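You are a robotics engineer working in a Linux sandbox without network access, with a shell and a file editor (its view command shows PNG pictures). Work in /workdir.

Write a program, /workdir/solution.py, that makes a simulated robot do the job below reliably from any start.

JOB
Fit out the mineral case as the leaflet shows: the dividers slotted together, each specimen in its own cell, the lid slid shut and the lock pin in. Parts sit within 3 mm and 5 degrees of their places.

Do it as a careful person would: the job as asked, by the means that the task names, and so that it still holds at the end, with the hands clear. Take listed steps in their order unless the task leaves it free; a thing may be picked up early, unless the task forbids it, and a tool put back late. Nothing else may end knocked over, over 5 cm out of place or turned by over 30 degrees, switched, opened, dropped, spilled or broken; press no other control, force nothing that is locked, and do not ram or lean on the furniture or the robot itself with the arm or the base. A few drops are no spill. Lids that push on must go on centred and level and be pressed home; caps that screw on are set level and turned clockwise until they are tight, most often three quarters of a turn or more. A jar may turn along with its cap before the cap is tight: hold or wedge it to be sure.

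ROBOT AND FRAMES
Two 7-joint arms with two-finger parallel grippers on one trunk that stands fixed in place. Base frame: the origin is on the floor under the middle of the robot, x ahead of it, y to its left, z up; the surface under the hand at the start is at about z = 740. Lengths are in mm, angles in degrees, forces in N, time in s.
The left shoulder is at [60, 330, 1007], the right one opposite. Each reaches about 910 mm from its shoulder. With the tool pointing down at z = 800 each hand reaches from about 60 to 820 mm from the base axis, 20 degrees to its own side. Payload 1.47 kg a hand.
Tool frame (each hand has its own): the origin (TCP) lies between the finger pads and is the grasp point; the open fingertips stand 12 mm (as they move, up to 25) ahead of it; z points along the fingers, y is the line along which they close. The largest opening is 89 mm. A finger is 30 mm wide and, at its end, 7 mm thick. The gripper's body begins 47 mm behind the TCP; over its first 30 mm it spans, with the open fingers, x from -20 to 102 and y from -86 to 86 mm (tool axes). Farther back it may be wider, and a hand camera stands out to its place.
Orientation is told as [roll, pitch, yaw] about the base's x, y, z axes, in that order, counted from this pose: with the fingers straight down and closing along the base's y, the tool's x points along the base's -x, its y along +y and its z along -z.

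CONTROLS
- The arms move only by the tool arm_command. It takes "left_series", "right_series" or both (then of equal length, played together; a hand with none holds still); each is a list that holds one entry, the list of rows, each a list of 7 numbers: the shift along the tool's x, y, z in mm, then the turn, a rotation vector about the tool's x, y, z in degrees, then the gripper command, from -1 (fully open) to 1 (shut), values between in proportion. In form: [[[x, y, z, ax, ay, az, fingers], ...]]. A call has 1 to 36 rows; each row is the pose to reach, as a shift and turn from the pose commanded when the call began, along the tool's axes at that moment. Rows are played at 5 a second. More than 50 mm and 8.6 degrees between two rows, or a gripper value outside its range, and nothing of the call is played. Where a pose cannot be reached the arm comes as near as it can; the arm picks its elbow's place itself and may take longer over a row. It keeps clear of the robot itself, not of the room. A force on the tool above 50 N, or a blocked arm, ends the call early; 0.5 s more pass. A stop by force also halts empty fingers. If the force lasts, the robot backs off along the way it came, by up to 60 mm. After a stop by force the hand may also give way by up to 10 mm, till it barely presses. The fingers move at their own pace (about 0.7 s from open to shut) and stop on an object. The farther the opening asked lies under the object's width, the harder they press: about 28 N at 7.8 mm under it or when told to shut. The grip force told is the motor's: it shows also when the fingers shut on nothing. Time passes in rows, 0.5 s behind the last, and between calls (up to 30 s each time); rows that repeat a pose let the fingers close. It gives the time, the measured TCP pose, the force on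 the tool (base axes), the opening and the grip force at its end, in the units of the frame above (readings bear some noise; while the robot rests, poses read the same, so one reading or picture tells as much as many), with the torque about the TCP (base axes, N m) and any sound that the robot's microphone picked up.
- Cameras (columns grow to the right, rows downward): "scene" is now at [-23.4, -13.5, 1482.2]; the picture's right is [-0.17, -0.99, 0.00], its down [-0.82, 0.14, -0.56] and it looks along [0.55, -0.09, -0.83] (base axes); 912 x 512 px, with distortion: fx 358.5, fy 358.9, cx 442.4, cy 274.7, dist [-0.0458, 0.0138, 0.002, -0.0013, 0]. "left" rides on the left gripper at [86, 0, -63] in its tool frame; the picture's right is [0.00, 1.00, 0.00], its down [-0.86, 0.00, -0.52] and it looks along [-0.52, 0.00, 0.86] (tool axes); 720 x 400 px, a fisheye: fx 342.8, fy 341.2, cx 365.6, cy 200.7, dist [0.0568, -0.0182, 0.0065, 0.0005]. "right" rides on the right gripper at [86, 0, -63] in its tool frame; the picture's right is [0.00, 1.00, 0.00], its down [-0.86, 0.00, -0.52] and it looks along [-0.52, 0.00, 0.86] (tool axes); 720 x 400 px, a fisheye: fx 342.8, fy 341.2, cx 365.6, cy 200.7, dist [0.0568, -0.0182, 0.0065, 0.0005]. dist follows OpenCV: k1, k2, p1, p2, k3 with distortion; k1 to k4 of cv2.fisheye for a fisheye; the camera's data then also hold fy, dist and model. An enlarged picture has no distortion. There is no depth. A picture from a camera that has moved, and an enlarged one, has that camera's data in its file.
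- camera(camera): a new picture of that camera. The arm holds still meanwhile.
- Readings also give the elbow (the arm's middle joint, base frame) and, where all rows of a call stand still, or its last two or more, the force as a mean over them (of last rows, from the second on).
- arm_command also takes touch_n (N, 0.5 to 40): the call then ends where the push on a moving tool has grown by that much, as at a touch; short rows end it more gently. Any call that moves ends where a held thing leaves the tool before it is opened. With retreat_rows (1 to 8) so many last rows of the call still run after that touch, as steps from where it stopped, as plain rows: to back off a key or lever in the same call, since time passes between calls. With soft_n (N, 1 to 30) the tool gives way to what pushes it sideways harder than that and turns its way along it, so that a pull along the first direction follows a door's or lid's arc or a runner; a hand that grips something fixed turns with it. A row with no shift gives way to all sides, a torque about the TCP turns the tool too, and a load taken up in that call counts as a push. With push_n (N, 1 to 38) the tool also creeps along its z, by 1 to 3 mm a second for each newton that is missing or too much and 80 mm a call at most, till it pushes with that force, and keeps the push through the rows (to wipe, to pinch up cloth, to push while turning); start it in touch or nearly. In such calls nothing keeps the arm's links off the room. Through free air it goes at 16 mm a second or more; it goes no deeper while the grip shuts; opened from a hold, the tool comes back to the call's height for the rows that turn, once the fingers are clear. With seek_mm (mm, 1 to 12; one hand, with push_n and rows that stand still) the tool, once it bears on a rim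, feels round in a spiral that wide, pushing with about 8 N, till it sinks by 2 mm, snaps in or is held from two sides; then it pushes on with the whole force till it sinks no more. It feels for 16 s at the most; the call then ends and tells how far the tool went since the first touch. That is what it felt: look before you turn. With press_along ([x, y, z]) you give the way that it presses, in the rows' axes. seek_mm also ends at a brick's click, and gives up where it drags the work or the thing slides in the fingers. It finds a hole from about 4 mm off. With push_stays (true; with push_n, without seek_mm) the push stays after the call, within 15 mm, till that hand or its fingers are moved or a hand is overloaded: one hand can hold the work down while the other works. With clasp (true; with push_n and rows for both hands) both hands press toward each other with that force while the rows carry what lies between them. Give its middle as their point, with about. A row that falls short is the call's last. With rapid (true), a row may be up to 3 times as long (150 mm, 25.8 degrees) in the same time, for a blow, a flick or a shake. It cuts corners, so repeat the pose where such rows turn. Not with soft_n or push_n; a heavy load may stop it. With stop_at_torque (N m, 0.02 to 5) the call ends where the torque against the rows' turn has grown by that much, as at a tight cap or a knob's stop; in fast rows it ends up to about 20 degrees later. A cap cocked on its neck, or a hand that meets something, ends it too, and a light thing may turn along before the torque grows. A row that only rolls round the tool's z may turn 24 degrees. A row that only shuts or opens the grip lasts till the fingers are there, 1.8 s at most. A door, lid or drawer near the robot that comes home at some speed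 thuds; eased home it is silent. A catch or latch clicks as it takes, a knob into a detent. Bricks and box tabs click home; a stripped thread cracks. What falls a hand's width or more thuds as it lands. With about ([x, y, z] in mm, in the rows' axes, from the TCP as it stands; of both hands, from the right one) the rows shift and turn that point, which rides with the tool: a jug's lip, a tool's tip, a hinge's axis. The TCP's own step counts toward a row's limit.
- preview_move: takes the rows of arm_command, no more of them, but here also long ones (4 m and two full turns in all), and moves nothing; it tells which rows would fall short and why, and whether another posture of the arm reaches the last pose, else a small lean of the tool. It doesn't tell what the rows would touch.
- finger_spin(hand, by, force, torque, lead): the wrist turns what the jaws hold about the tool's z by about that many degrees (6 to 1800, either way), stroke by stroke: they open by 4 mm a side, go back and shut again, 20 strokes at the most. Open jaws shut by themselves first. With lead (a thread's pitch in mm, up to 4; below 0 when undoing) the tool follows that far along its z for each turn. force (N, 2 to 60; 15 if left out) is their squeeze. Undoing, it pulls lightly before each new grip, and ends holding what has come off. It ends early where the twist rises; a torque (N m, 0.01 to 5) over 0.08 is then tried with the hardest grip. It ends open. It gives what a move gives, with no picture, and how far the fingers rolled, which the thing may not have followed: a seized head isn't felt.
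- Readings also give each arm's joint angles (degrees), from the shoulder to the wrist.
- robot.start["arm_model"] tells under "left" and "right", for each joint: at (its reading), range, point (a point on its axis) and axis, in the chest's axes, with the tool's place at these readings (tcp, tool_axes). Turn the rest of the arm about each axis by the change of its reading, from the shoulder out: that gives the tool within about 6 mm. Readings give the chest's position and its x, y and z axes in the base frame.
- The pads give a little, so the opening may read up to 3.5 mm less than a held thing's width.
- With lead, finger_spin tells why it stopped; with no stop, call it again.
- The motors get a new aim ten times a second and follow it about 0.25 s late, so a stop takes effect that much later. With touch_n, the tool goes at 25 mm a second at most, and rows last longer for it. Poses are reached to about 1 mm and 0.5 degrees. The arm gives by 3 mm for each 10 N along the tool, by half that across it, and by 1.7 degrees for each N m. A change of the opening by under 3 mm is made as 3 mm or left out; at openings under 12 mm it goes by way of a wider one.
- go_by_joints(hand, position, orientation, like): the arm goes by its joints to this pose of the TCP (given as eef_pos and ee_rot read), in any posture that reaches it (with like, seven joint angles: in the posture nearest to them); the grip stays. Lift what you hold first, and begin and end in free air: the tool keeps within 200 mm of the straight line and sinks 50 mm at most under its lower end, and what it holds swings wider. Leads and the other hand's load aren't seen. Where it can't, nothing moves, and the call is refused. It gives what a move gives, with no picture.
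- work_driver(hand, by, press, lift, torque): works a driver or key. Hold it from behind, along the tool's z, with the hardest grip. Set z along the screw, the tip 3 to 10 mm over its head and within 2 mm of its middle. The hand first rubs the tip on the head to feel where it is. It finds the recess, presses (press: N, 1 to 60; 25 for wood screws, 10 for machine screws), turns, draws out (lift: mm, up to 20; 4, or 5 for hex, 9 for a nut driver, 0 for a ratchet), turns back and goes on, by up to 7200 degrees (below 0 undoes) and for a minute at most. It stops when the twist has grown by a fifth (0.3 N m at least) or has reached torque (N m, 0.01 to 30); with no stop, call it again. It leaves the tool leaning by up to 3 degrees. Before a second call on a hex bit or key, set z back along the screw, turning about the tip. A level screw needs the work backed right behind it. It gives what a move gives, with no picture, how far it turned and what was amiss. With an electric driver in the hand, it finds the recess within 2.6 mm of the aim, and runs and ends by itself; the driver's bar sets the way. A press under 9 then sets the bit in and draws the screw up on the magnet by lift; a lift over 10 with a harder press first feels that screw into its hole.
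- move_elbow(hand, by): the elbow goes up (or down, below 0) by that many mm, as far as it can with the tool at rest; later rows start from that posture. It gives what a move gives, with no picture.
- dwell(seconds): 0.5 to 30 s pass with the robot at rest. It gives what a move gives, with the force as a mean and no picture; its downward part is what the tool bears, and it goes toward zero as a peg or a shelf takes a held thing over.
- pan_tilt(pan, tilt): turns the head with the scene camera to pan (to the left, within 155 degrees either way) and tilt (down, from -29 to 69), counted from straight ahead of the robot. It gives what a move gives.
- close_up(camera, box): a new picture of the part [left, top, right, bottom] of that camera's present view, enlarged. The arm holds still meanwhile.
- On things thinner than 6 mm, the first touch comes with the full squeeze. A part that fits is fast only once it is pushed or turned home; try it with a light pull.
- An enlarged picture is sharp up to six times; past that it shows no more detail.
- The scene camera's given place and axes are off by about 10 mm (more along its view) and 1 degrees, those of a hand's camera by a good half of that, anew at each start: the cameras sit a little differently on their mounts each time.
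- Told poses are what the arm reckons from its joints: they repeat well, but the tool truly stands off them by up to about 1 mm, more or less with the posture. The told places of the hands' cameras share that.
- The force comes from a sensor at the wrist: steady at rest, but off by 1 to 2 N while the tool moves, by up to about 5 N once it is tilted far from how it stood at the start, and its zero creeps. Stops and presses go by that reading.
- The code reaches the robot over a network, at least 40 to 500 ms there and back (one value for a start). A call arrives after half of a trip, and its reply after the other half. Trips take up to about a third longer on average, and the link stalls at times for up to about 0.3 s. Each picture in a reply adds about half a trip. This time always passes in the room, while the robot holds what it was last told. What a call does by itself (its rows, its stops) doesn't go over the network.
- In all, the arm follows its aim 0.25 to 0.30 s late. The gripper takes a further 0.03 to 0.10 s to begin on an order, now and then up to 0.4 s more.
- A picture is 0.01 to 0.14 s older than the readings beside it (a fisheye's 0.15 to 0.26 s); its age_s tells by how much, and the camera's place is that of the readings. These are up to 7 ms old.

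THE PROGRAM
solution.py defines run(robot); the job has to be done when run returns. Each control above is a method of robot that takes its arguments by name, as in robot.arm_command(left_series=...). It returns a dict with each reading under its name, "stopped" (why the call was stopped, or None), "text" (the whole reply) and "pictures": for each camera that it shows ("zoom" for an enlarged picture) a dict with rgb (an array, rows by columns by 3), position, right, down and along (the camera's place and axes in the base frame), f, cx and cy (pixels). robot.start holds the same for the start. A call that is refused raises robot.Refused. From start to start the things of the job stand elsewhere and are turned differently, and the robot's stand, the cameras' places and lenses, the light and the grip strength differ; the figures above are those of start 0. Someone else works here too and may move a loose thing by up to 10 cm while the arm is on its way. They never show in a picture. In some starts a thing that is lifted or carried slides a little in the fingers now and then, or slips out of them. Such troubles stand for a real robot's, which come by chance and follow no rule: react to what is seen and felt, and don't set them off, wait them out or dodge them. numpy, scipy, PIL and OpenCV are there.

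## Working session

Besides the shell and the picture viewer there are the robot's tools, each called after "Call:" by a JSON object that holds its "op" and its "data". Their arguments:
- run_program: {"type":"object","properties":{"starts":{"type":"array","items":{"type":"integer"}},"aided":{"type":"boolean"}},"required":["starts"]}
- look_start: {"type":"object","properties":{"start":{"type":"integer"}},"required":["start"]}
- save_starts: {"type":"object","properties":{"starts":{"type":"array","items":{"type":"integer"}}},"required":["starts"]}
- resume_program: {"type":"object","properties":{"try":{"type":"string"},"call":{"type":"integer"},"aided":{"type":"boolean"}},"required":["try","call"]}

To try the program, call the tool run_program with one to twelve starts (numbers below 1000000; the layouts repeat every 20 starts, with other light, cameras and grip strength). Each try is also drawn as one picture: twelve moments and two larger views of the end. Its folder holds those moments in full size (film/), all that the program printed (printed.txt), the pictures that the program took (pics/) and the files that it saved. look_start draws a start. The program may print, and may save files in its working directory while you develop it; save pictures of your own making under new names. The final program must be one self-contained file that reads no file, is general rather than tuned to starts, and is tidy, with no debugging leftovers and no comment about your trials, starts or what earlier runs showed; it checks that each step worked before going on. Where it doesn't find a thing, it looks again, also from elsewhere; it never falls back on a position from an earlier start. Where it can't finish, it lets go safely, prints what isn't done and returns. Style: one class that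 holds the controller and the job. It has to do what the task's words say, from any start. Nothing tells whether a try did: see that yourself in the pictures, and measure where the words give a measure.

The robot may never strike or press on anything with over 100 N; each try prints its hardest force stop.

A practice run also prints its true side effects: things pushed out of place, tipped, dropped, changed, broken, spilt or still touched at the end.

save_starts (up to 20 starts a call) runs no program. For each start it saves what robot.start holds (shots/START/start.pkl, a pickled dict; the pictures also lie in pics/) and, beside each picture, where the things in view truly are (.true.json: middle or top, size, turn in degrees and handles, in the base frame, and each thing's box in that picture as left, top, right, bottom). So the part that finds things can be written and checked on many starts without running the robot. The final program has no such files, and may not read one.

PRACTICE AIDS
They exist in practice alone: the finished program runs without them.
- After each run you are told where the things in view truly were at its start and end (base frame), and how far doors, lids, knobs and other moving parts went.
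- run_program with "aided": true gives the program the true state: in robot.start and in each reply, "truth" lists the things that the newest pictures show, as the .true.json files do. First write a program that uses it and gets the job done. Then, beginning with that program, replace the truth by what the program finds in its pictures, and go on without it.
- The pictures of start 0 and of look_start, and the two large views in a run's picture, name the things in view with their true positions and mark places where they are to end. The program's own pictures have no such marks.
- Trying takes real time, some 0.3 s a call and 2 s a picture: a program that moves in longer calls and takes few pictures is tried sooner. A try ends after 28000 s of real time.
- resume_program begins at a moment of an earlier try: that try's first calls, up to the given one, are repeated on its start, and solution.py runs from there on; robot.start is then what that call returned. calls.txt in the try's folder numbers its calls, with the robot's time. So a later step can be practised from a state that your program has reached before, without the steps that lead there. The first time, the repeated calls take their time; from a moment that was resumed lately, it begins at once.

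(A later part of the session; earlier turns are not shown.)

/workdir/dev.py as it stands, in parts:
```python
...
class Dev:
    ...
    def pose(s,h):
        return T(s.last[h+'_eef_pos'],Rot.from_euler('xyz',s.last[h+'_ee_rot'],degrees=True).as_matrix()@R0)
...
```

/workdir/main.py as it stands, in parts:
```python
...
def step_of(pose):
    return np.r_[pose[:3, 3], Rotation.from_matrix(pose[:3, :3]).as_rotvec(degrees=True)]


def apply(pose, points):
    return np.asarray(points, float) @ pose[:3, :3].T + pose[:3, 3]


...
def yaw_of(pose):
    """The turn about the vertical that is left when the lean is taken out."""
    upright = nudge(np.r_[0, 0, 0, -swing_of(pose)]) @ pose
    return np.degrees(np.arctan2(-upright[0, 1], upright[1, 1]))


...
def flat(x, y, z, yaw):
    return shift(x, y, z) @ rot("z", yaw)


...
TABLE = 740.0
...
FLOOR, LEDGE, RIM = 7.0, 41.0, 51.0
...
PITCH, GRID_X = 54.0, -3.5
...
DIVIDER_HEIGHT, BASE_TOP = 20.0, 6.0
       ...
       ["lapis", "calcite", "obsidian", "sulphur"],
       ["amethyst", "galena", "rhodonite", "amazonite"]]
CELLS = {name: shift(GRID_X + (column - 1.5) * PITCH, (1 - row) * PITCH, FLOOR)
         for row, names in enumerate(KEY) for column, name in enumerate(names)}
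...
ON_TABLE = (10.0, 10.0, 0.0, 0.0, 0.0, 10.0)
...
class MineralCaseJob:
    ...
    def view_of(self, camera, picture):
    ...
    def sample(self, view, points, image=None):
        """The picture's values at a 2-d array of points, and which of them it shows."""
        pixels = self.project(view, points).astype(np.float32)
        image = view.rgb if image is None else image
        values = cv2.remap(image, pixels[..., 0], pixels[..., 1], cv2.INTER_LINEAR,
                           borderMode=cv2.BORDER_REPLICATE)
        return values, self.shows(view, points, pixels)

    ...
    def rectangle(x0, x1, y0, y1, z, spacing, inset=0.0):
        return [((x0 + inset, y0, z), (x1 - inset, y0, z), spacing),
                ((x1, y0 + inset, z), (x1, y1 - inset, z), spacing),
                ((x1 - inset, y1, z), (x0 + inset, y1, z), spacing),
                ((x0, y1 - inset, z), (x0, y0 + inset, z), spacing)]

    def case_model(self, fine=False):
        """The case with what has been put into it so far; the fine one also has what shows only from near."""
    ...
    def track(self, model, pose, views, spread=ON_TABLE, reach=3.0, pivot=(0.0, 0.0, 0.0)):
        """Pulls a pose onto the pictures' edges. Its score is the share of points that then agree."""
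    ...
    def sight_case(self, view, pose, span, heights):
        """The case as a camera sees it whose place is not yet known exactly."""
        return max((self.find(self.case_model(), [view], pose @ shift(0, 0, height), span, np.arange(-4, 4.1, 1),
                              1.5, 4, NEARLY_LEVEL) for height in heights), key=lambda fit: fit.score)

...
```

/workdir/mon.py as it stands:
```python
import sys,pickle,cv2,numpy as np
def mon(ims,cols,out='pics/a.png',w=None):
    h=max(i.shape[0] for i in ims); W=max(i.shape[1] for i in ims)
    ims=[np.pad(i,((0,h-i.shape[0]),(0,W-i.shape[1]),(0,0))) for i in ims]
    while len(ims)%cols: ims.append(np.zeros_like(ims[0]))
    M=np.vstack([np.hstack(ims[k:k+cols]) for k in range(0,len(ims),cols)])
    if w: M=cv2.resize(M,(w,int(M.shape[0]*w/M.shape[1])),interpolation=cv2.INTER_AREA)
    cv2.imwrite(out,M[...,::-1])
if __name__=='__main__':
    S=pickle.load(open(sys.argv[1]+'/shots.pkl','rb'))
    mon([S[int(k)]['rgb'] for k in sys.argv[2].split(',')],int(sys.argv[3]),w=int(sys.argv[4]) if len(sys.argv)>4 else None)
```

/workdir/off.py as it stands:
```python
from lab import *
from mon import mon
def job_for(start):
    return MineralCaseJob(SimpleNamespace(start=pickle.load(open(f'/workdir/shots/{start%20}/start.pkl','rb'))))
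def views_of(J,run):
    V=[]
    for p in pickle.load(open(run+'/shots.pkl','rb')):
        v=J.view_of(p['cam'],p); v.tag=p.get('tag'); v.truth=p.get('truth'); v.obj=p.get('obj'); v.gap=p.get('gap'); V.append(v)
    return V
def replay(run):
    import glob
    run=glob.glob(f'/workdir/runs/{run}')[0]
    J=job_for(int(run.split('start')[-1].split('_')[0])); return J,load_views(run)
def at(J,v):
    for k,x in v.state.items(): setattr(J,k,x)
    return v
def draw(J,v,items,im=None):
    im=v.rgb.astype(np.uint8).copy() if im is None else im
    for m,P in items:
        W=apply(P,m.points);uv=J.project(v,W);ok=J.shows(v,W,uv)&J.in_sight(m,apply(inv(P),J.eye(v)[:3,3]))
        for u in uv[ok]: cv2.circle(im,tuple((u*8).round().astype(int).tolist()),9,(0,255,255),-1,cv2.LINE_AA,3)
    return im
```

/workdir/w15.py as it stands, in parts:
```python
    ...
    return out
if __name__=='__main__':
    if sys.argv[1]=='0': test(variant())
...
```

View /workdir/pics/a.png

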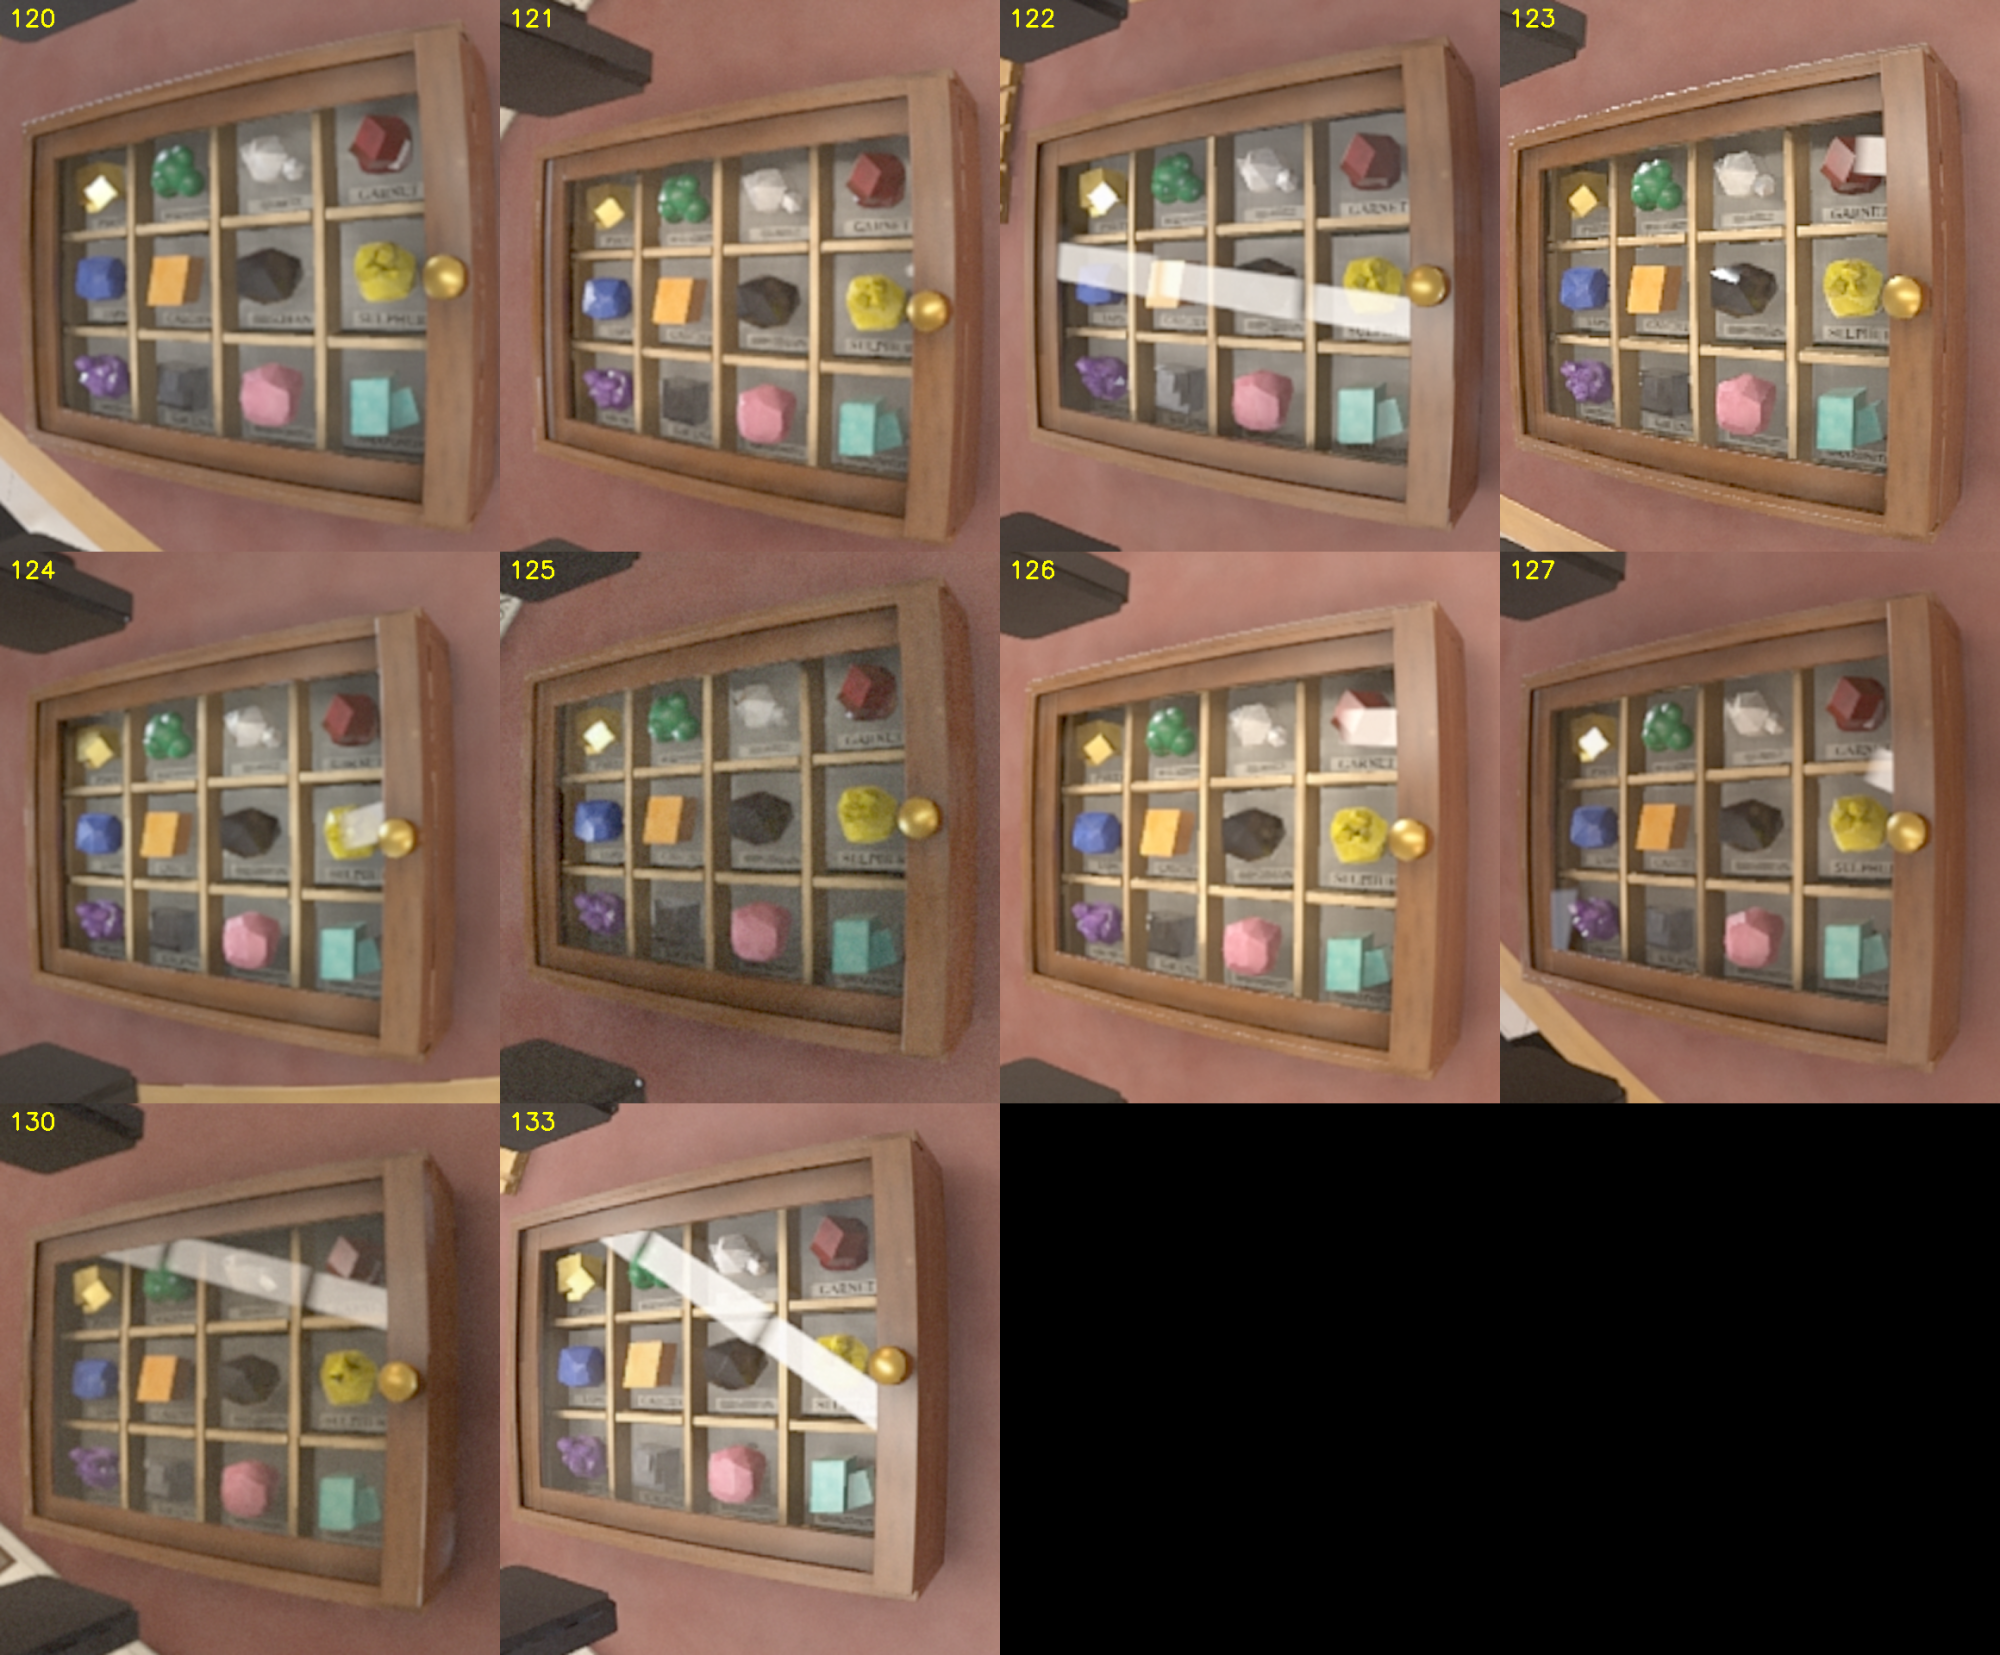

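```bash
cd /workdir && sed -n 1236,1300p solution.py; sed -n 1739,1768p solution.py; sed -n 1812,1876p solution.py; sed -n 1923,2001p solution.py; grep -n "def view_of" -A32 solution.py; ls runs/064_start124/pics | tail -6; cat runs/064_start124/pics/$(ls runs/064_start124/pics | grep json | tail -1)
```

```text
    def sight_case(self, view, pose, span, heights):
        """The case as a camera sees it whose place is not yet known exactly."""
        return max((self.find(self.case_model(), [view], pose @ shift(0, 0, height), span, np.arange(-4, 4.1, 1),
                              1.5, 4, NEARLY_LEVEL) for height in heights), key=lambda fit: fit.score)

    def lacks_hole(self, view, case):
        """The case's ends are much alike, but only one has the lock's dark hole."""
        rgb, shown = self.sample(view, self.lattice(case, HOLE_X + np.array([-1.5, 0.0, 1.5]), [-6.5, 0.0, 6.5], LEDGE))
        before, middle, after = rgb.sum(-1) + 10.0
        return shown.all() and (middle > 0.72 * np.minimum(before, after)).all()

    def calibrate(self, hand):
        """Looks at the case from five sides and corrects the hand's camera so that they agree."""
        self.use(hand)
        model, case, sightings = self.case_model(), self.case, []
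        for distance, turn, side in ((200, 0, -60), (200, 0, 60), (160, 80, 0), (160, -80, 0), (130, 0, 0)):
            if (pose := self.viewpoint(hand, case[:3, 3], distance, turn, side)) is None:
                continue
            if not self.travel(hand, pose, CRUISE, FULL_GAP) and norm((self.aim[hand] - pose)[:3, 3]) > 40.0:
                continue
            view = self.look(hand, apply(case, 1.2 * CASE_OUTLINE + (0, 0, RIM)))
            if sightings:
                fit = self.sight_case(view, case, 30.0, (-1.5, 1.5))
            else:
                rough = self.search(model, [view], case, 110.0, np.arange(-4, 4.1, 2), 2.5)[0].pose
                fit = self.sight_case(view, rough, 25.0, np.arange(-18.0, 18.1, 4.5))
            if fit.score > 0.6 and not self.lacks_hole(view, fit.pose):
                case = flat(*fit.pose[:3, 3], yaw_of(fit.pose))
                sightings.append((view, fit))
            elif not sightings:
                return False
        if len(sightings) < 4:
            return False
        self.case = flat(*case[:2, 3], TABLE, yaw_of(case))
        for _ in range(2):
            self.case = self.adjust_camera(hand, model, self.case, sightings,
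                                           (30, 30, 0, 0, 0, 5), (6, 6, 6, 1, 1, 1, 1))
            sightings = [(view, self.track(model, self.case, [view], (1, 1, 1, 0.3, 0.3, 0.3), 1.5))
                         for view, _ in sightings]
        if all(fit.score > 0.6 and norm(step_of(inv(self.case) @ fit.pose)) < 2.5 for _, fit in sightings):
            return True
        self.correction[hand] = np.zeros(7)
        return False

    def refit_case(self, view):
        """Follows a small shift of the case. Tells whether the view shows it there."""
        model = self.case_model(True)
        fit = max((self.track(model, self.case @ shift(*start), [view], FLAT_ON_TABLE, 2.5)
                   for start in corners((0, -3.5, 3.5), (0, -3.5, 3.5))),
                  key=lambda fit: fit.score - 0.005 * norm((fit.pose - self.case)[:2, 3]))
        if fit.score > 0.5:
            self.case = flat(*fit.pose[:2, 3], TABLE, yaw_of(fit.pose))
        return fit.score > 0.5

    def locate_case(self, hand):
        """Looks from high up for a case that has been shifted."""
        pose = self.viewpoint(hand, self.case[:3, 3], 210.0)
        self.require(pose is not None, "the case is out of sight")
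        self.go(hand, pose)
        fit = self.find(self.case_model(), [self.look(hand)], self.case, 120.0, np.arange(-30, 31, 2), 2.0)
        self.require(fit.score > 0.5, "the case is not where it was")
        self.case = fit.pose

    def bring_case(self, suitable):
    def note_filled(self, name):
        self.filled.append(name)
        self.loose.pop(name, None)
        self.slips.pop(name, None)

    # ---------------------------------------------------------------- lid and pin

    def slide_lid(self):
        if self.loose["lid"] or not self.lid_on:
            self.lid_on = False
            self.enter_lid()
        self.shut_lid(tuple(SHOULDER))

    def shut_lid(self, viewers):
        """Pushes the lid home unless it is. Returns its pose as one of these hands then sees it."""
        for _ in range(4):
            lid, out = self.sight_lid(viewers)
            if out < 1.2:
                return lid
            choice = self.choose(LID_GRIPS, [lid, self.case @ shift(0, 0, LEDGE)])
            self.require(choice, "the lid's handle is out of reach")
            hand, grip = choice
            self.go(hand, lid @ grip @ shift(0, 0, -40), 36.0)
            self.grasp(hand, lid @ grip, (11.0, 19.0), 36.0)
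            self.load = None
            self.feel(hand, self.case @ shift(-3.0, 0, LEDGE) @ grip, 12.0, 4.0)
            self.release(hand, 36.0)
        raise RuntimeError("the lid does not shut")

    def enter_lid(self):
    def sight_lid(self, hands):
        """Finds the case again, and returns the pose of the lid in its grooves and how far it stands out."""
        lid = self.case @ shift(0, 0, LEDGE)
        choice = self.choose(grips(HOLE_X - 30.0, 0, 140.0, (180, 90, 270, 0)), [lid], hands)
        self.require(choice, "the lid is out of sight")
        hand, above = choice
        self.go(hand, lid @ above, FULL_GAP)
        view = self.look(hand)
        fit = self.find(self.case_model(), [view], self.case, 15.0, (-2, -1, 0, 1, 2), 1.0, spread=FLAT_ON_TABLE)
        self.require(fit.score > 0.5, "the case is not where it was")
        self.case = flat(*fit.pose[:2, 3], TABLE, yaw_of(fit.pose))
        fit = self.find(self.models["lid in grooves"], [view], fit.pose @ shift(110, 0, LEDGE), (115.0, 3.0), (0,),
                        1.0, 6, (10, 1, 0, 0, 0, 0.5))
        self.require(fit.score > 0.5, "the lid is not seen in its grooves")
        return flat(*fit.pose[:2, 3], TABLE + LEDGE, yaw_of(fit.pose)), apply(inv(self.case), fit.pose[:3, 3])[0]

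    def can_lean(self, hand, pin, spare=0.0):
        """Whether the hand can take the leaning grip on the pin, with the lean across its forearm."""
        pose = pin @ LEANING_PIN_GRIP
        return self.usable(hand, pose, spare) and 45.0 + spare < abs(self.roll(hand, pose)) < 135.0 - spare

    def lock_lid(self):
        if not self.pin_in:
            self.insert_pin()
        above = self.press_pin()
        self.pin_in = above > -5.0
        self.require(abs(above) < 2.5, "the pin is not home")
        self.require(self.sight_lid([self.active])[1] < 3.0, "the lid is not shut")

    def insert_pin(self):
        """The pin lies flat and has to end upright, so it is gripped with the tool leaning by about
        half a right angle, and put in with the tool leaning the other way."""
        self.survey()
        hand = next((hand for hand in SHOULDER if self.can_lean(hand, self.case @ PIN_SEAT)), None)
        self.require(hand, "the lock's hole is out of reach")
        seat = self.shut_lid([hand]) @ shift(0, 0, -LEDGE) @ PIN_SEAT
        pose = self.lay_pin_ready(hand)
        goal = pose @ LEANING_PIN_GRIP
        self.go(hand, shift(0, 0, 60) @ goal, 32.0)
        self.feel(hand, shift(0, 0, 12) @ goal, 5.0, 4.0)
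        self.require_clear(hand, self.feel(hand, shift(0, 0, -8) @ goal, 3.0, 2.0) < 16.0)
        self.move(hand, shift(0, 0, 1) @ self.aim[hand])
        self.shut(hand, (10.0, 16.0), 32.0)
        view = self.look(hand, apply(pose, corners((-30, 40), (-30, 30))))
        fit = self.track(self.models["pin"], pose, [view])
        self.require(fit.score > 0.5, "the pin is not seen in the fingers")
        held = inv(view.tool) @ fit.pose
        self.lift(hand)
        self.carry(hand, shift(0, 0, PIN_SHAFT + 30.0) @ seat @ inv(held))
        self.move(hand, shift(0, 0, PIN_SHAFT + 5.0) @ seat @ inv(held))
        view = self.look(hand, apply(seat, corners((-45, 15), (-30, 30))))
        held = inv(view.tool) @ self.track(self.models["pin"], view.tool @ held, [view], (5, 2, 0, 0, 0, 3), 4.0).pose
        for miss in [0.0] + [radius * 1j ** quarter for radius in (2.0, 2.5 + 2.5j, 4.5) for quarter in range(4)]:
            goal = seat @ shift(0, miss.imag, miss.real) @ inv(held)
            self.move(hand, shift(0, 0, PIN_SHAFT + 4.0) @ goal)
            if self.feel(hand, shift(0, 0, 12) @ goal, 4.0, 2.0) < 6.0:
                break
            self.move(hand, shift(0, 0, 6) @ self.aim[hand])
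        else:
            raise RuntimeError("the pin does not find its hole")
        self.require(self.gap(hand) > 1.5, "it was lost on the way")
        self.release(hand, 24.0)
        self.pin_in = True

    def lay_pin_ready(self, hand):
    def press_pin(self):
        """Presses where the pin's head belongs with the shut fingers. Returns how far it then stands
        above its place; if there is no pin, that is below zero."""
        top = grips(HOLE_X, 0, LEDGE + HANDLE_TOP + PIN_HEAD + 3.0, (180, 90, 270, 0))
        choice = self.choose(top, [self.case], sorted(SHOULDER, key=lambda hand: hand != self.active))
        self.require(choice, "the pin's head is out of reach")
        hand, goal = choice[0], self.case @ choice[1]
        self.go(hand, shift(0, 0, 30) @ goal, 0.0)
        above = self.feel(hand, shift(0, 0, -7) @ goal, 6.0) - 7.0
        if above > 1.5:
            self.feel(hand, shift(0, 0, -12) @ goal, 30.0)
            self.move(hand, shift(0, 0, 5) @ self.aim[hand])
            above = self.feel(hand, shift(0, 0, -7) @ goal, 6.0) - 7.0
        self.move(hand, shift(0, 0, 50) @ goal)
        return above

    # ---------------------------------------------------------------- the job

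    def note_slip(self, hand, origin, here):
        """Notes where to look for the sought part, which the hand has lost between these two poses."""
        back = (origin - here)[:2, 3]
        point = np.r_[here[:2, 3] + back * min(0.5, 60.0 / (norm(back) + 1.0)), TABLE]
        self.slips[self.sought] = SimpleNamespace(hand=hand, point=point, turn=yaw_of(here) - yaw_of(origin),
                                                  origin=origin, loose=dict(self.loose), occupied=self.occupied,
                                                  searches=0, tries=0, left_for=None)

    @staticmethod
    def search_is_due(slip, tries):
        """After so many rescues that have failed, the ordinary search has its turn before the next one."""
        due, slip.tries = divmod(slip.tries, tries)
        return due > 0

    def let_go(self):
        """Puts back what the working hand still holds, or notes where it was lost, and draws the hand clear.
        A divider that is put back may fall over, so it counts as lost."""
        hand, load = self.active, self.load
        if hand is None:
            return
        if load and self.grip[hand] == 0.0 and self.gap(hand) > 1.5:
            try:
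                self.set_down(hand, load.origin)
                if self.sought not in DIVIDER_LENGTH:
                    return
            except RuntimeError as trouble:
                print(f"It could not be put back: {trouble}.")
        if load:
            self.note_slip(hand, load.origin, self.aim[hand])
        self.release(hand, self.grip[hand] or self.gap(hand) + 8.0)

    def attempt(self, step, *arguments):
        """Does a step; after trouble it lets go, looks at the table anew and tries again."""
        for number in range(12):
            try:
                if number and step != self.prepare:
                    self.survey()
                    for name in CELLS.keys() & self.slips.keys():
                        self.recover_specimen(name)
                step(*arguments)
                self.bumps, self.tried = [], []
                return True
            except (RuntimeError, ValueError, LookupError, self.robot.Refused) as trouble:
                print(f"{step.__name__}{arguments}: {trouble}.")
                self.let_go()
        return False

    def run(self):
        steps = [("finding the case", self.prepare)]
        steps += [(f"divider {number + 1}", self.seat_divider, number) for number in range(len(DIVIDER_SEATS))]
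        steps += [(name, self.place_specimen, name) for name in CELLS]
        steps += [("the lid", self.slide_lid), ("the pin", self.lock_lid)]
        while steps and self.attempt(*steps[0][1:]):
            steps.pop(0)
        if not self.attempt(self.park):
            steps.append(("taking the hands clear",))
        print("Not done: " + ", ".join(step[0] for step in steps) if steps else "The case is fitted out and locked.")


def run(robot):
    MineralCaseJob(robot).run()
410:    def view_of(self, camera, picture):
411-        axes = np.array([picture["right"], picture["down"], picture["along"]], float).T
412-        told = shift(*picture["position"])
413-        told[:3, :3] = Rotation.from_matrix(axes).as_matrix()
414-        rgb = np.asarray(picture["rgb"], np.float32)
415-        view = SimpleNamespace(
416-            camera=camera, told=told, rgb=rgb, tone=cv2.GaussianBlur(np.sqrt(rgb + 4.0), (0, 0), 0.9),
417-            focal=np.array([picture["f"], picture.get("fy", picture["f"])]),
418-            centre=np.array([picture["cx"], picture["cy"]]),
419-            model=picture.get("model"), dist=picture.get("dist"), tool=None, screens=[])
420-        if camera != "scene":
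421-            view.tool = told @ inv(CAMERA_MOUNT)
422-            view.screens = [(view.tool, self.finger_boxes(self.gap(camera)))]
423-        return view
424-
425-    def look(self, camera, points=None, margin=12.0):
426-        """A new picture; with points, a close-up that holds them. A hand first comes to rest."""
427-        if camera != "scene":
428-            self.rest()
429-        if points is None:
430-            picture = self.robot.camera(camera=camera)["pictures"][camera]
431-        else:
432-            whole = self.view_of(camera, self.lens[camera])
433-            if camera != "scene":
434-                whole.told = self.aim[camera] @ CAMERA_MOUNT
435-            pixels = self.project(whole, points)
436-            size = np.array(whole.rgb.shape[1::-1], float) - 1.0
437-            low = np.clip(pixels.min(0) - margin, 0.0, size - 60.0)
438-            high = np.clip(pixels.max(0) + margin, low + 60.0, size)
439-            picture = self.robot.close_up(camera=camera, box=[*map(float, low), *map(float, high)])
440-            picture = picture["pictures"]["zoom"]
441-        view = self.view_of(camera, picture)
442-        if camera != "scene" and norm(self.force(camera)) < 4.0:
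491_zoom.json
491_zoom.png
496_zoom.json
496_zoom.png
506_right.json
506_right.png
{"position": [367.4, -370.4, 1004.2], "right": [-0.9751, 0.2215, 0.0041], "down": [0.1916, 0.8339, 0.5176], "along": [0.1113, 0.5054, -0.8556], "f": 342.8, "cx": 365.6, "cy": 200.7, "fy": 341.2, "dist": [0.0568, -0.0182, 0.0065, 0.0005], "model": "fisheye", "age_s": 0.229}
```

```bash
cd /workdir && grep -n "def case_model" -A42 solution.py; grep -n "def specimen_model" -A16 solution.py; grep -n "def track" -A26 solution.py; sed -n 1393,1405p solution.py; sed -n 1563,1595p solution.py; ls runs/064_start122/pics/*.png | tail -75 | xargs -n1 basename | tr '\n' ' '
```

```text
543:    def case_model(self, fine=False):
544-        """The case with what has been put into it so far; the fine one also has what shows only from near."""
545-        top = FLOOR + DIVIDER_HEIGHT
546-        edges = [((-122.5, -89, RIM), (-122.5, 89, RIM), 5), ((-113.5, -80, RIM), (-113.5, 80, RIM), 5)]
547-        boxes = [(-122.5, -113.5, -92, 92, 0, RIM), (106.5, 122.5, -92, 92, 0, LEDGE)]
548-        for side in (-1, 1):
549-            edges += [((-120, side * 92, RIM), (120, side * 92, RIM), 5),
550-                      ((-111, side * 83, RIM), (102, side * 83, RIM), 5)]
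551-            boxes += [(-122.5, 122.5, side * 83, side * 92, 0, LEDGE), (-122.5, 122.5, side * 87, side * 92, 0, RIM),
552-                      (-122.5, 105, side * 83, side * 92, 46, RIM)]
553-        for kind, seat in DIVIDER_SEATS[:self.seated]:
554-            half = DIVIDER_LENGTH[kind] / 2.0
555-            edges += [(apply(seat, (x - 20, y, DIVIDER_HEIGHT)), apply(seat, (x + 20, y, DIVIDER_HEIGHT)), 8)
556-                      for x in np.arange(28.0 - half, half, PITCH) for y in (-2, 2)]
557-            boxes.append(apply(seat, [(-half, -2, 0), (half, 2, DIVIDER_HEIGHT)]).T.ravel())
558-        if fine:
559-            edges += [((-117.5, -85, RIM), (-117.5, 85, RIM), 5)]
560-            edges += [((-115, y, RIM), (102, y, RIM), 5) for y in (-87, 87)]
561-            for kind, seat in DIVIDER_SEATS[self.seated:]:
562-                edges += [(apply(seat, (x, y, 1)), apply(seat, (x, y, 14)), 1.0)
563-                          for x in np.array([-1, 1]) * (DIVIDER_LENGTH[kind] / 2.0 - 3.0) for y in (-2.35, 2.35)]
564-        if self.lid_on:
565-            return self.edge_model(edges, boxes + [(106.5, 122.5, -86, 86, LEDGE, LEDGE + HANDLE_TOP)])
566-        edges += [((x, -80, LEDGE), (x, 80, LEDGE), 4) for x in (106.5, 122.5)]
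567-        edges += self.rectangle(HOLE_X - 2.8, HOLE_X + 2.8, -2.8, 2.8, LEDGE, 1.2, 1.0)
568-        for name, cell in CELLS.items():
569-            x, y = cell[:2, 3]
570-            if name in self.filled:
571-                boxes += [(x - 25, x + 25, y - 25, y + 25, 0, FLOOR + BASE_TOP),
572-                          (x - 14, x + 14, y - 12, y + 16, 0, 35)]
573-            for turn in (0, 90, 180, 270):
574-                side = flat(x, y, 0.0, turn)
575-                beyond = apply(side, (PITCH, 0, 0))
576-                if abs(beyond[0] - GRID_X) > 100 or abs(beyond[1]) > 80:
577-                    edges += [(apply(side, (out, -19, z)), apply(side, (out, 19, z)), 5)
578-                              for out, z in ((25, FLOOR), (29, top))]
579-                    boxes.append(apply(side, [(25, -25, 0), (29, 25, top - 4)]).T.ravel())
580-        return self.edge_model(edges, boxes)
581-
582-    def lid_model(self, loose):
583-        """The lid; in the grooves its outer edges are covered."""
584-        edges = [((-99.7, -67, 4), (-99.7, 67, 4), 5)] + [((-117, -80, 3), (-117, 80, 3), 5)] * loose
585-        edges += self.rectangle(106.5, 122.5, -86, 86, HANDLE_TOP, 3, 2)
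612:    def specimen_model(self, with_label):
613-        edges = self.outline(self.rectangle(-23.5, 23.5, -23.5, 23.5, BASE_TOP, 1.2, 1.0), 2.0)
614-        if with_label:
615-            label = self.rectangle(-18.0, 18.0, -22.1, -15.9, BASE_TOP + 0.5, 0.0, 0.7)
616-            edges += [(start, end, spacing) for (start, end, _), spacing in zip(label, (2.0, 0.3, 2.0, 0.3))]
617-        return self.edge_model(edges, [(-12, 12, -12, 12, BASE_TOP, 26)], shade=SHADES["white"])
618-
619-    def pin_model(self):
620-        profile = [(-14.8, 0.0), (-14.0, 3.5), (-12.0, 7.0), (-0.5, 7.0),
621-                   (0.5, 2.25), (23.5, 2.25), (27.5, 1.0), (27.6, 0.0)]
622-        edges = []
623-        for (x0, r0), (x1, r1), spacing in zip(profile, profile[1:], (2, 2, 0.7, 2, 0.8, 0.5, 0.4)):
624-            edges += [((x0, -r0, 0), (x1, -r1, 0), spacing), ((x1, r1, 0), (x0, r0, 0), spacing)]
625-        return self.edge_model(edges, [], shade=SHADES["brass"], symmetry=1.0)
626-
627-    def collar_model(self):
628-        """The underside of the pin's head, as it shows when the pin stands on its head."""
693:    def track(self, model, pose, views, spread=ON_TABLE, reach=3.0, pivot=(0.0, 0.0, 0.0)):
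694-        """Pulls a pose onto the pictures' edges. Its score is the share of points that then agree."""
695-        def moved(values):
696-            return pose @ shift(*pivot) @ nudge(values) @ shift(*np.negative(pivot))
697-
698-        values = np.zeros(6)
699-        for distance in (reach, 0.7 * reach, 0.5 * reach, 1.0, 0.7):
700-            matches = [match for view in views if (match := self.match_edges(view, model, moved(values), distance))]
701-            if not matches:
702-                return SimpleNamespace(pose=pose, score=0.0, seen=0)
703-            found = np.concatenate([match.found for match in matches])
704-            values = self.solve(lambda trial: np.concatenate([self.misses(match, moved(trial)) for match in matches]),
705-                                values, spread, found, 0.25 * distance)
706-        agree = np.concatenate([match.found & (abs(self.misses(match, moved(values))) < 0.3 + 0.5 / match.scale)
707-                                for match in matches])
708-        return SimpleNamespace(pose=moved(values), score=agree.mean(), seen=len(agree))
709-
710-    def edge_field(self, views, points, cell, shade):
711-        """Edge directions on a lattice as complex numbers: of the gradient if a shade is given,
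712-        else at twice its angle, which leaves out which side is the brighter."""
713-        total, count = 0.0, 0.0
714-        for view in views:
715-            blur = 0.4 * cell * view.focal[0] / norm(points.mean((0, 1)) - view.told[:3, 3])
716-            tone, shown = self.sample(view, points, cv2.GaussianBlur(view.tone, (0, 0), max(blur, 0.3)))
717-            tone = shade(tone) if shade else tone
718-            field = (cv2.Sobel(tone, cv2.CV_32F, 1, 0) + 1j * cv2.Sobel(tone, cv2.CV_32F, 0, 1)) / 8.0
719-            if shade:
    def align(self, hand, seat, held, height, measure):
        """Carries the load to that height over its seat in the case and finds both again.
        measure(view, pose) tells the load's true pose. Returns its pose in the tool's frame."""
        for _ in range(3):
            self.carry(hand, shift(0, 0, height) @ self.case @ seat @ inv(held))
            view = self.look(hand, apply(self.aim[hand], [(92, 0, 11), (-50, 0, 11), (20, 80, 40), (20, -80, 40)]), 0.0)
            if self.refit_case(view):
                return inv(view.tool) @ measure(view, view.tool @ held)
            self.locate_case(hand)
        raise RuntimeError("the case is not to be seen under the hand")

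    # ---------------------------------------------------------------- dividers

    def place_specimen(self, name):
        if name in self.filled:
            return
        self.bring_case(self.fillable)

        def direct(pose):
            return self.choose(SQUARE_GRIPS, [pose, self.case @ CELLS[name]], ["right"]) or self.choose(
                SQUARE_GRIPS, [pose, self.case @ CELLS[name]], ["left"])

        def plan(pose):
            return direct(pose) or self.choose(SPECIMEN_GRIPS, [pose])

        for _ in range(4):
            hand, grip, pose = self.reach_specimen(name, plan)
            if tilt_of(grip) < 1.0 and abs(grip[1, 1]) > 0.9 and self.usable(hand, self.case @ CELLS[name] @ grip):
                break
            self.relay(name, hand, grip, pose)
        else:
            raise RuntimeError("no hand reaches both it and its cell")
        held = self.pick_specimen(hand, grip, pose)
        for _ in range(3):
            held = self.align(hand, CELLS[name], held, 52.0, self.held_specimen)
            goal = self.case @ CELLS[name] @ inv(held)
            self.move(hand, shift(0, 0, 49) @ goal)
            self.feel(hand, shift(0, 0, 25) @ goal, 4.0, 4.0)
            entered = self.feel(hand, shift(0, 0, 15) @ goal, 3.0, 1.5) < 1.5
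            if entered and self.feel(hand, shift(0, 0, -1.5) @ goal, 4.0) < 9.0:
                self.release(hand, self.gap(hand) + 5.0, 75.0)
                self.note_filled(name)
                self.refit_case(self.look(hand))
                return
        raise RuntimeError("it does not go into its cell")

260_zoom.png 265_zoom.png 268_zoom.png 277_right.png 280_scene.png 284_zoom.png 289_zoom.png 292_zoom.png 301_left.png 304_zoom.png 309_zoom.png 314_zoom.png 322_left.png 325_zoom.png 337_scene.png 341_zoom.png 346_zoom.png 349_zoom.png 358_right.png 361_scene.png 365_zoom.png 376_scene.png 380_zoom.png 385_zoom.png 388_zoom.png 397_right.png 400_zoom.png 405_zoom.png 409_zoom.png 418_right.png 421_scene.png 425_zoom.png 430_zoom.png 433_zoom.png 441_left.png 445_scene.png 449_zoom.png 454_zoom.png 457_zoom.png 465_right.png 468_zoom.png 472_zoom.png 483_zoom.png 488_zoom.png 491_zoom.png 500_right.png 503_zoom.png 506_right.png 509_zoom.png 510_zoom.png 511_zoom.png 512_zoom.png 513_zoom.png 514_zoom.png 515_scene.png 516_scene.png 520_right.png 529_right.png 532_zoom.png 540_right.png 557_right.png 560_zoom.png 561_zoom.png 562_zoom.png 563_zoom.png 564_zoom.png 565_zoom.png 566_scene.png 567_scene.png 571_right.png 574_zoom.png 586_zoom.png 593_zoom.png 599_zoom.png 609_right.png 
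```

```bash
cd /workdir && cat > z3.py <<'E'
import io,contextlib
with contextlib.redirect_stdout(io.StringIO()):
    from z2 import *
rng=np.random.default_rng(0)
for s,t in T.items():
    R=np.array([[float(x) for x in r.split()] for r in t.split('|')])
    N=400000
    c=R[0,:2]+rng.uniform(-.5,.5,(N,2)); a=np.radians(R[0,3]+rng.uniform(-.5,.5,N))
    def local(i):
        p=R[i,:2]+rng.uniform(-.5,.5,(N,2))-c
        return np.c_[p[:,0]*np.cos(a)+p[:,1]*np.sin(a),-p[:,0]*np.sin(a)+p[:,1]*np.cos(a)]
    ok=np.ones(N,bool)
    for i in range(1,6):   # a divider stands in its slots, 0.35 mm play each way (0.5 allowed)
        l=local(i)
        off=(l[:,0]-GRID_X+27)%54-27 if i<4 else np.abs(l[:,1])-27
        ok&=np.abs(off)<0.5
    D={n:norm(local(6+i)-CELLS[n][:2,3],axis=1)[ok] for i,n in enumerate(names)}
    n=max(D,key=lambda n:D[n].mean())
    print(s,ok.sum(),n,'min %.1f median %.1f max %.1f  share over 3 mm %.2f'%(D[n].min(),np.median(D[n]),D[n].max(),(D[n]>3).mean()))
E
python3 z3.py
```

```text
120 56114 garnet min 0.5 median 1.9 max 3.8  share over 3 mm 0.02
121 32286 quartz min 1.0 median 2.2 max 3.6  share over 3 mm 0.03
122 78 sulphur min 2.2 median 3.1 max 4.2  share over 3 mm 0.62
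123 12656 galena min 0.8 median 1.9 max 3.2  share over 3 mm 0.00
124 36042 garnet min 0.2 median 1.4 max 3.0  share over 3 mm 0.00
125 17962 garnet min 0.5 median 1.6 max 2.8  share over 3 mm 0.00
126 58876 quartz min 0.5 median 1.8 max 3.3  share over 3 mm 0.00
127 8296 sulphur min 0.6 median 2.0 max 3.4  share over 3 mm 0.02
130 68906 galena min 0.6 median 2.0 max 3.6  share over 3 mm 0.01
133 27326 pyrite min 0.2 median 1.5 max 3.2  share over 3 mm 0.00
```

```bash
cd /workdir && cat > z4.py <<'E'
import io,contextlib,glob,json,sys
with contextlib.redirect_stdout(io.StringIO()):
    from z2 import T
from off import *
def load(J,f):
    p=json.load(open(f[:-3]+'json')); p['rgb']=cv2.imread(f)[...,::-1]
    return J.view_of(f.split('_')[-1][:-4],p)
def measure(s,back,lid_on=True):
    J=job_for(s); J.seated=5; J.filled=list(CELLS); J.lid_on=lid_on
    fs=sorted([f for f in glob.glob(f'runs/064_start{s}/pics/*.png') if f.endswith(('_left.png','_right.png'))],key=lambda f:int(f.split('/')[-1].split('_')[0]))
    v=load(J,fs[-back]); c=[float(x) for x in T[s].split('|')[0].split()]
    fit=J.sight_case(v,flat(c[0],c[1],TABLE,c[3]),25.0,np.arange(-9,9.1,3))
    for _ in range(2): fit=J.track(J.case_model(),fit.pose,[v],(10,10,10,3,3,3),2.0)
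    return J,v,fit,fs[-back]
if __name__=='__main__':
    ims=[]
    for back in (1,2,3,4,5,6):
        J,v,fit,f=measure(122,back,back<4)
        print(f,'case score %.2f'%fit.score,np.round(fit.pose[:3,3],1),round(yaw_of(fit.pose),1))
        if fit.score<0.5: continue
        out=[]
        for n in CELLS:
            g=J.track(J.models['specimen'],fit.pose@CELLS[n],[v],ON_TABLE,3.0); d=step_of(inv(fit.pose@CELLS[n])@g.pose)
            out.append('%s %.1f %.1f %.0f (%.2f)'%(n[:4],d[0],d[1],d[5],g.score))
        print('   ',' | '.join(out))
        xs,ys=np.arange(20,125,.2),np.arange(60,-60,-.2)
        P=apply(fit.pose,np.stack([*np.meshgrid(xs,ys),np.full((len(ys),len(xs)),FLOOR+BASE_TOP)],-1))
        im=J.sample(v,P)[0]; im=np.ascontiguousarray((255*(np.clip(im,0,255)/255.)**0.6).astype(np.uint8))
        for n in ('sulphur','garnet','amazonite'):
            x,y=CELLS[n][:2,3]
            for a,b,c,d in ((-23.5,23.5,-23.5,23.5),(-18,18,-22.1,-15.9)):
                cv2.rectangle(im,(round((x+a-20)*5),round((60-y-c)*5)),(round((x+b-20)*5),round((60-y-d)*5)),(0,255,255),1)
        cv2.putText(im,f.split('/')[-1],(5,25),0,0.8,(255,255,0),2); ims.append(im)
    mon(ims,3,w=1800)
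E
python3 z4.py
```

```text
runs/064_start122/pics/609_right.png case score 0.76 [ 583.4 -135.3  744.2] 97.9
    pyri -0.5 -0.3 -4 (0.33) | mala 0.7 -0.3 0 (0.53) | quar -3.5 -1.0 0 (0.58) | garn 0.3 -1.8 -1 (0.51) | lapi -1.4 -0.3 -1 (0.55) | calc 0.1 -0.4 -0 (0.62) | obsi 1.0 -0.9 0 (0.58) | sulp 0.7 -1.7 -0 (0.54) | amet -1.0 -1.5 -2 (0.37) | gale 0.7 -1.7 0 (0.51) | rhod -1.3 -0.6 -2 (0.32) | amaz 0.4 3.0 -0 (0.40)
runs/064_start122/pics/571_right.png case score 0.77 [ 583.4 -135.2  744.3] 97.9
    pyri 0.3 0.0 -6 (0.34) | mala 0.9 -0.4 0 (0.51) | quar -3.5 -0.9 -1 (0.56) | garn 0.2 -1.7 -0 (0.50) | lapi -1.0 -0.3 -1 (0.53) | calc -0.2 -0.3 -0 (0.51) | obsi 0.9 -1.2 -1 (0.61) | sulp 0.6 -1.6 0 (0.54) | amet -1.2 -1.9 -3 (0.34) | gale 0.8 -1.4 -1 (0.36) | rhod -1.9 -0.7 -4 (0.35) | amaz 0.7 -2.4 1 (0.38)
runs/064_start122/pics/557_right.png case score 0.78 [ 583.4 -135.3  744.5] 97.9
    pyri -0.7 -1.2 -3 (0.33) | mala 1.0 -0.5 -0 (0.51) | quar -3.2 -1.0 -0 (0.57) | garn 0.1 -1.9 -1 (0.50) | lapi -1.0 -0.6 -1 (0.58) | calc -0.3 -0.4 -1 (0.52) | obsi 0.9 -1.1 -1 (0.61) | sulp 0.8 -1.6 -0 (0.53) | amet -0.8 -1.8 -1 (0.34) | gale 0.9 -1.2 -0 (0.46) | rhod -3.5 -1.2 -1 (0.36) | amaz -0.4 -2.2 -2 (0.42)
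runs/064_start122/pics/540_right.png case score 0.86 [ 580.4 -165.3  742.6] 96.2
    pyri -0.0 -0.0 0 (0.00) | mala 0.0 0.0 0 (0.00) | quar 0.0 0.0 0 (0.00) | garn -0.0 0.0 0 (0.00) | lapi -0.0 -0.0 0 (0.00) | calc 0.0 0.0 0 (0.00) | obsi 0.0 0.0 0 (0.00) | sulp 0.0 0.0 0 (0.00) | amet -0.0 -0.0 0 (0.00) | gale 0.0 -0.0 0 (0.00) | rhod 0.0 -0.0 0 (0.00) | amaz -0.0 -0.0 0 (0.00)
runs/064_start122/pics/529_right.png case score 0.82 [ 588.5 -142.3  744.4] 98.1
    pyri 0.9 -1.1 1 (0.52) | mala 1.3 0.4 0 (0.56) | quar 1.5 -0.9 0 (0.62) | garn 0.9 -1.6 0 (0.54) | lapi -0.4 -0.6 0 (0.53) | calc 0.2 -0.2 -0 (0.59) | obsi 1.3 -1.2 -1 (0.75) | sulp 1.0 -1.8 0 (0.53) | amet 0.2 -0.6 -1 (0.91) | gale 0.9 -0.5 -0 (0.79) | rhod -0.1 -1.1 -0 (0.98) | amaz 0.9 -1.1 -0 (0.73)
runs/064_start122/pics/520_right.png case score 0.30 [ 599.  -128.6  731.1] 92.5
```

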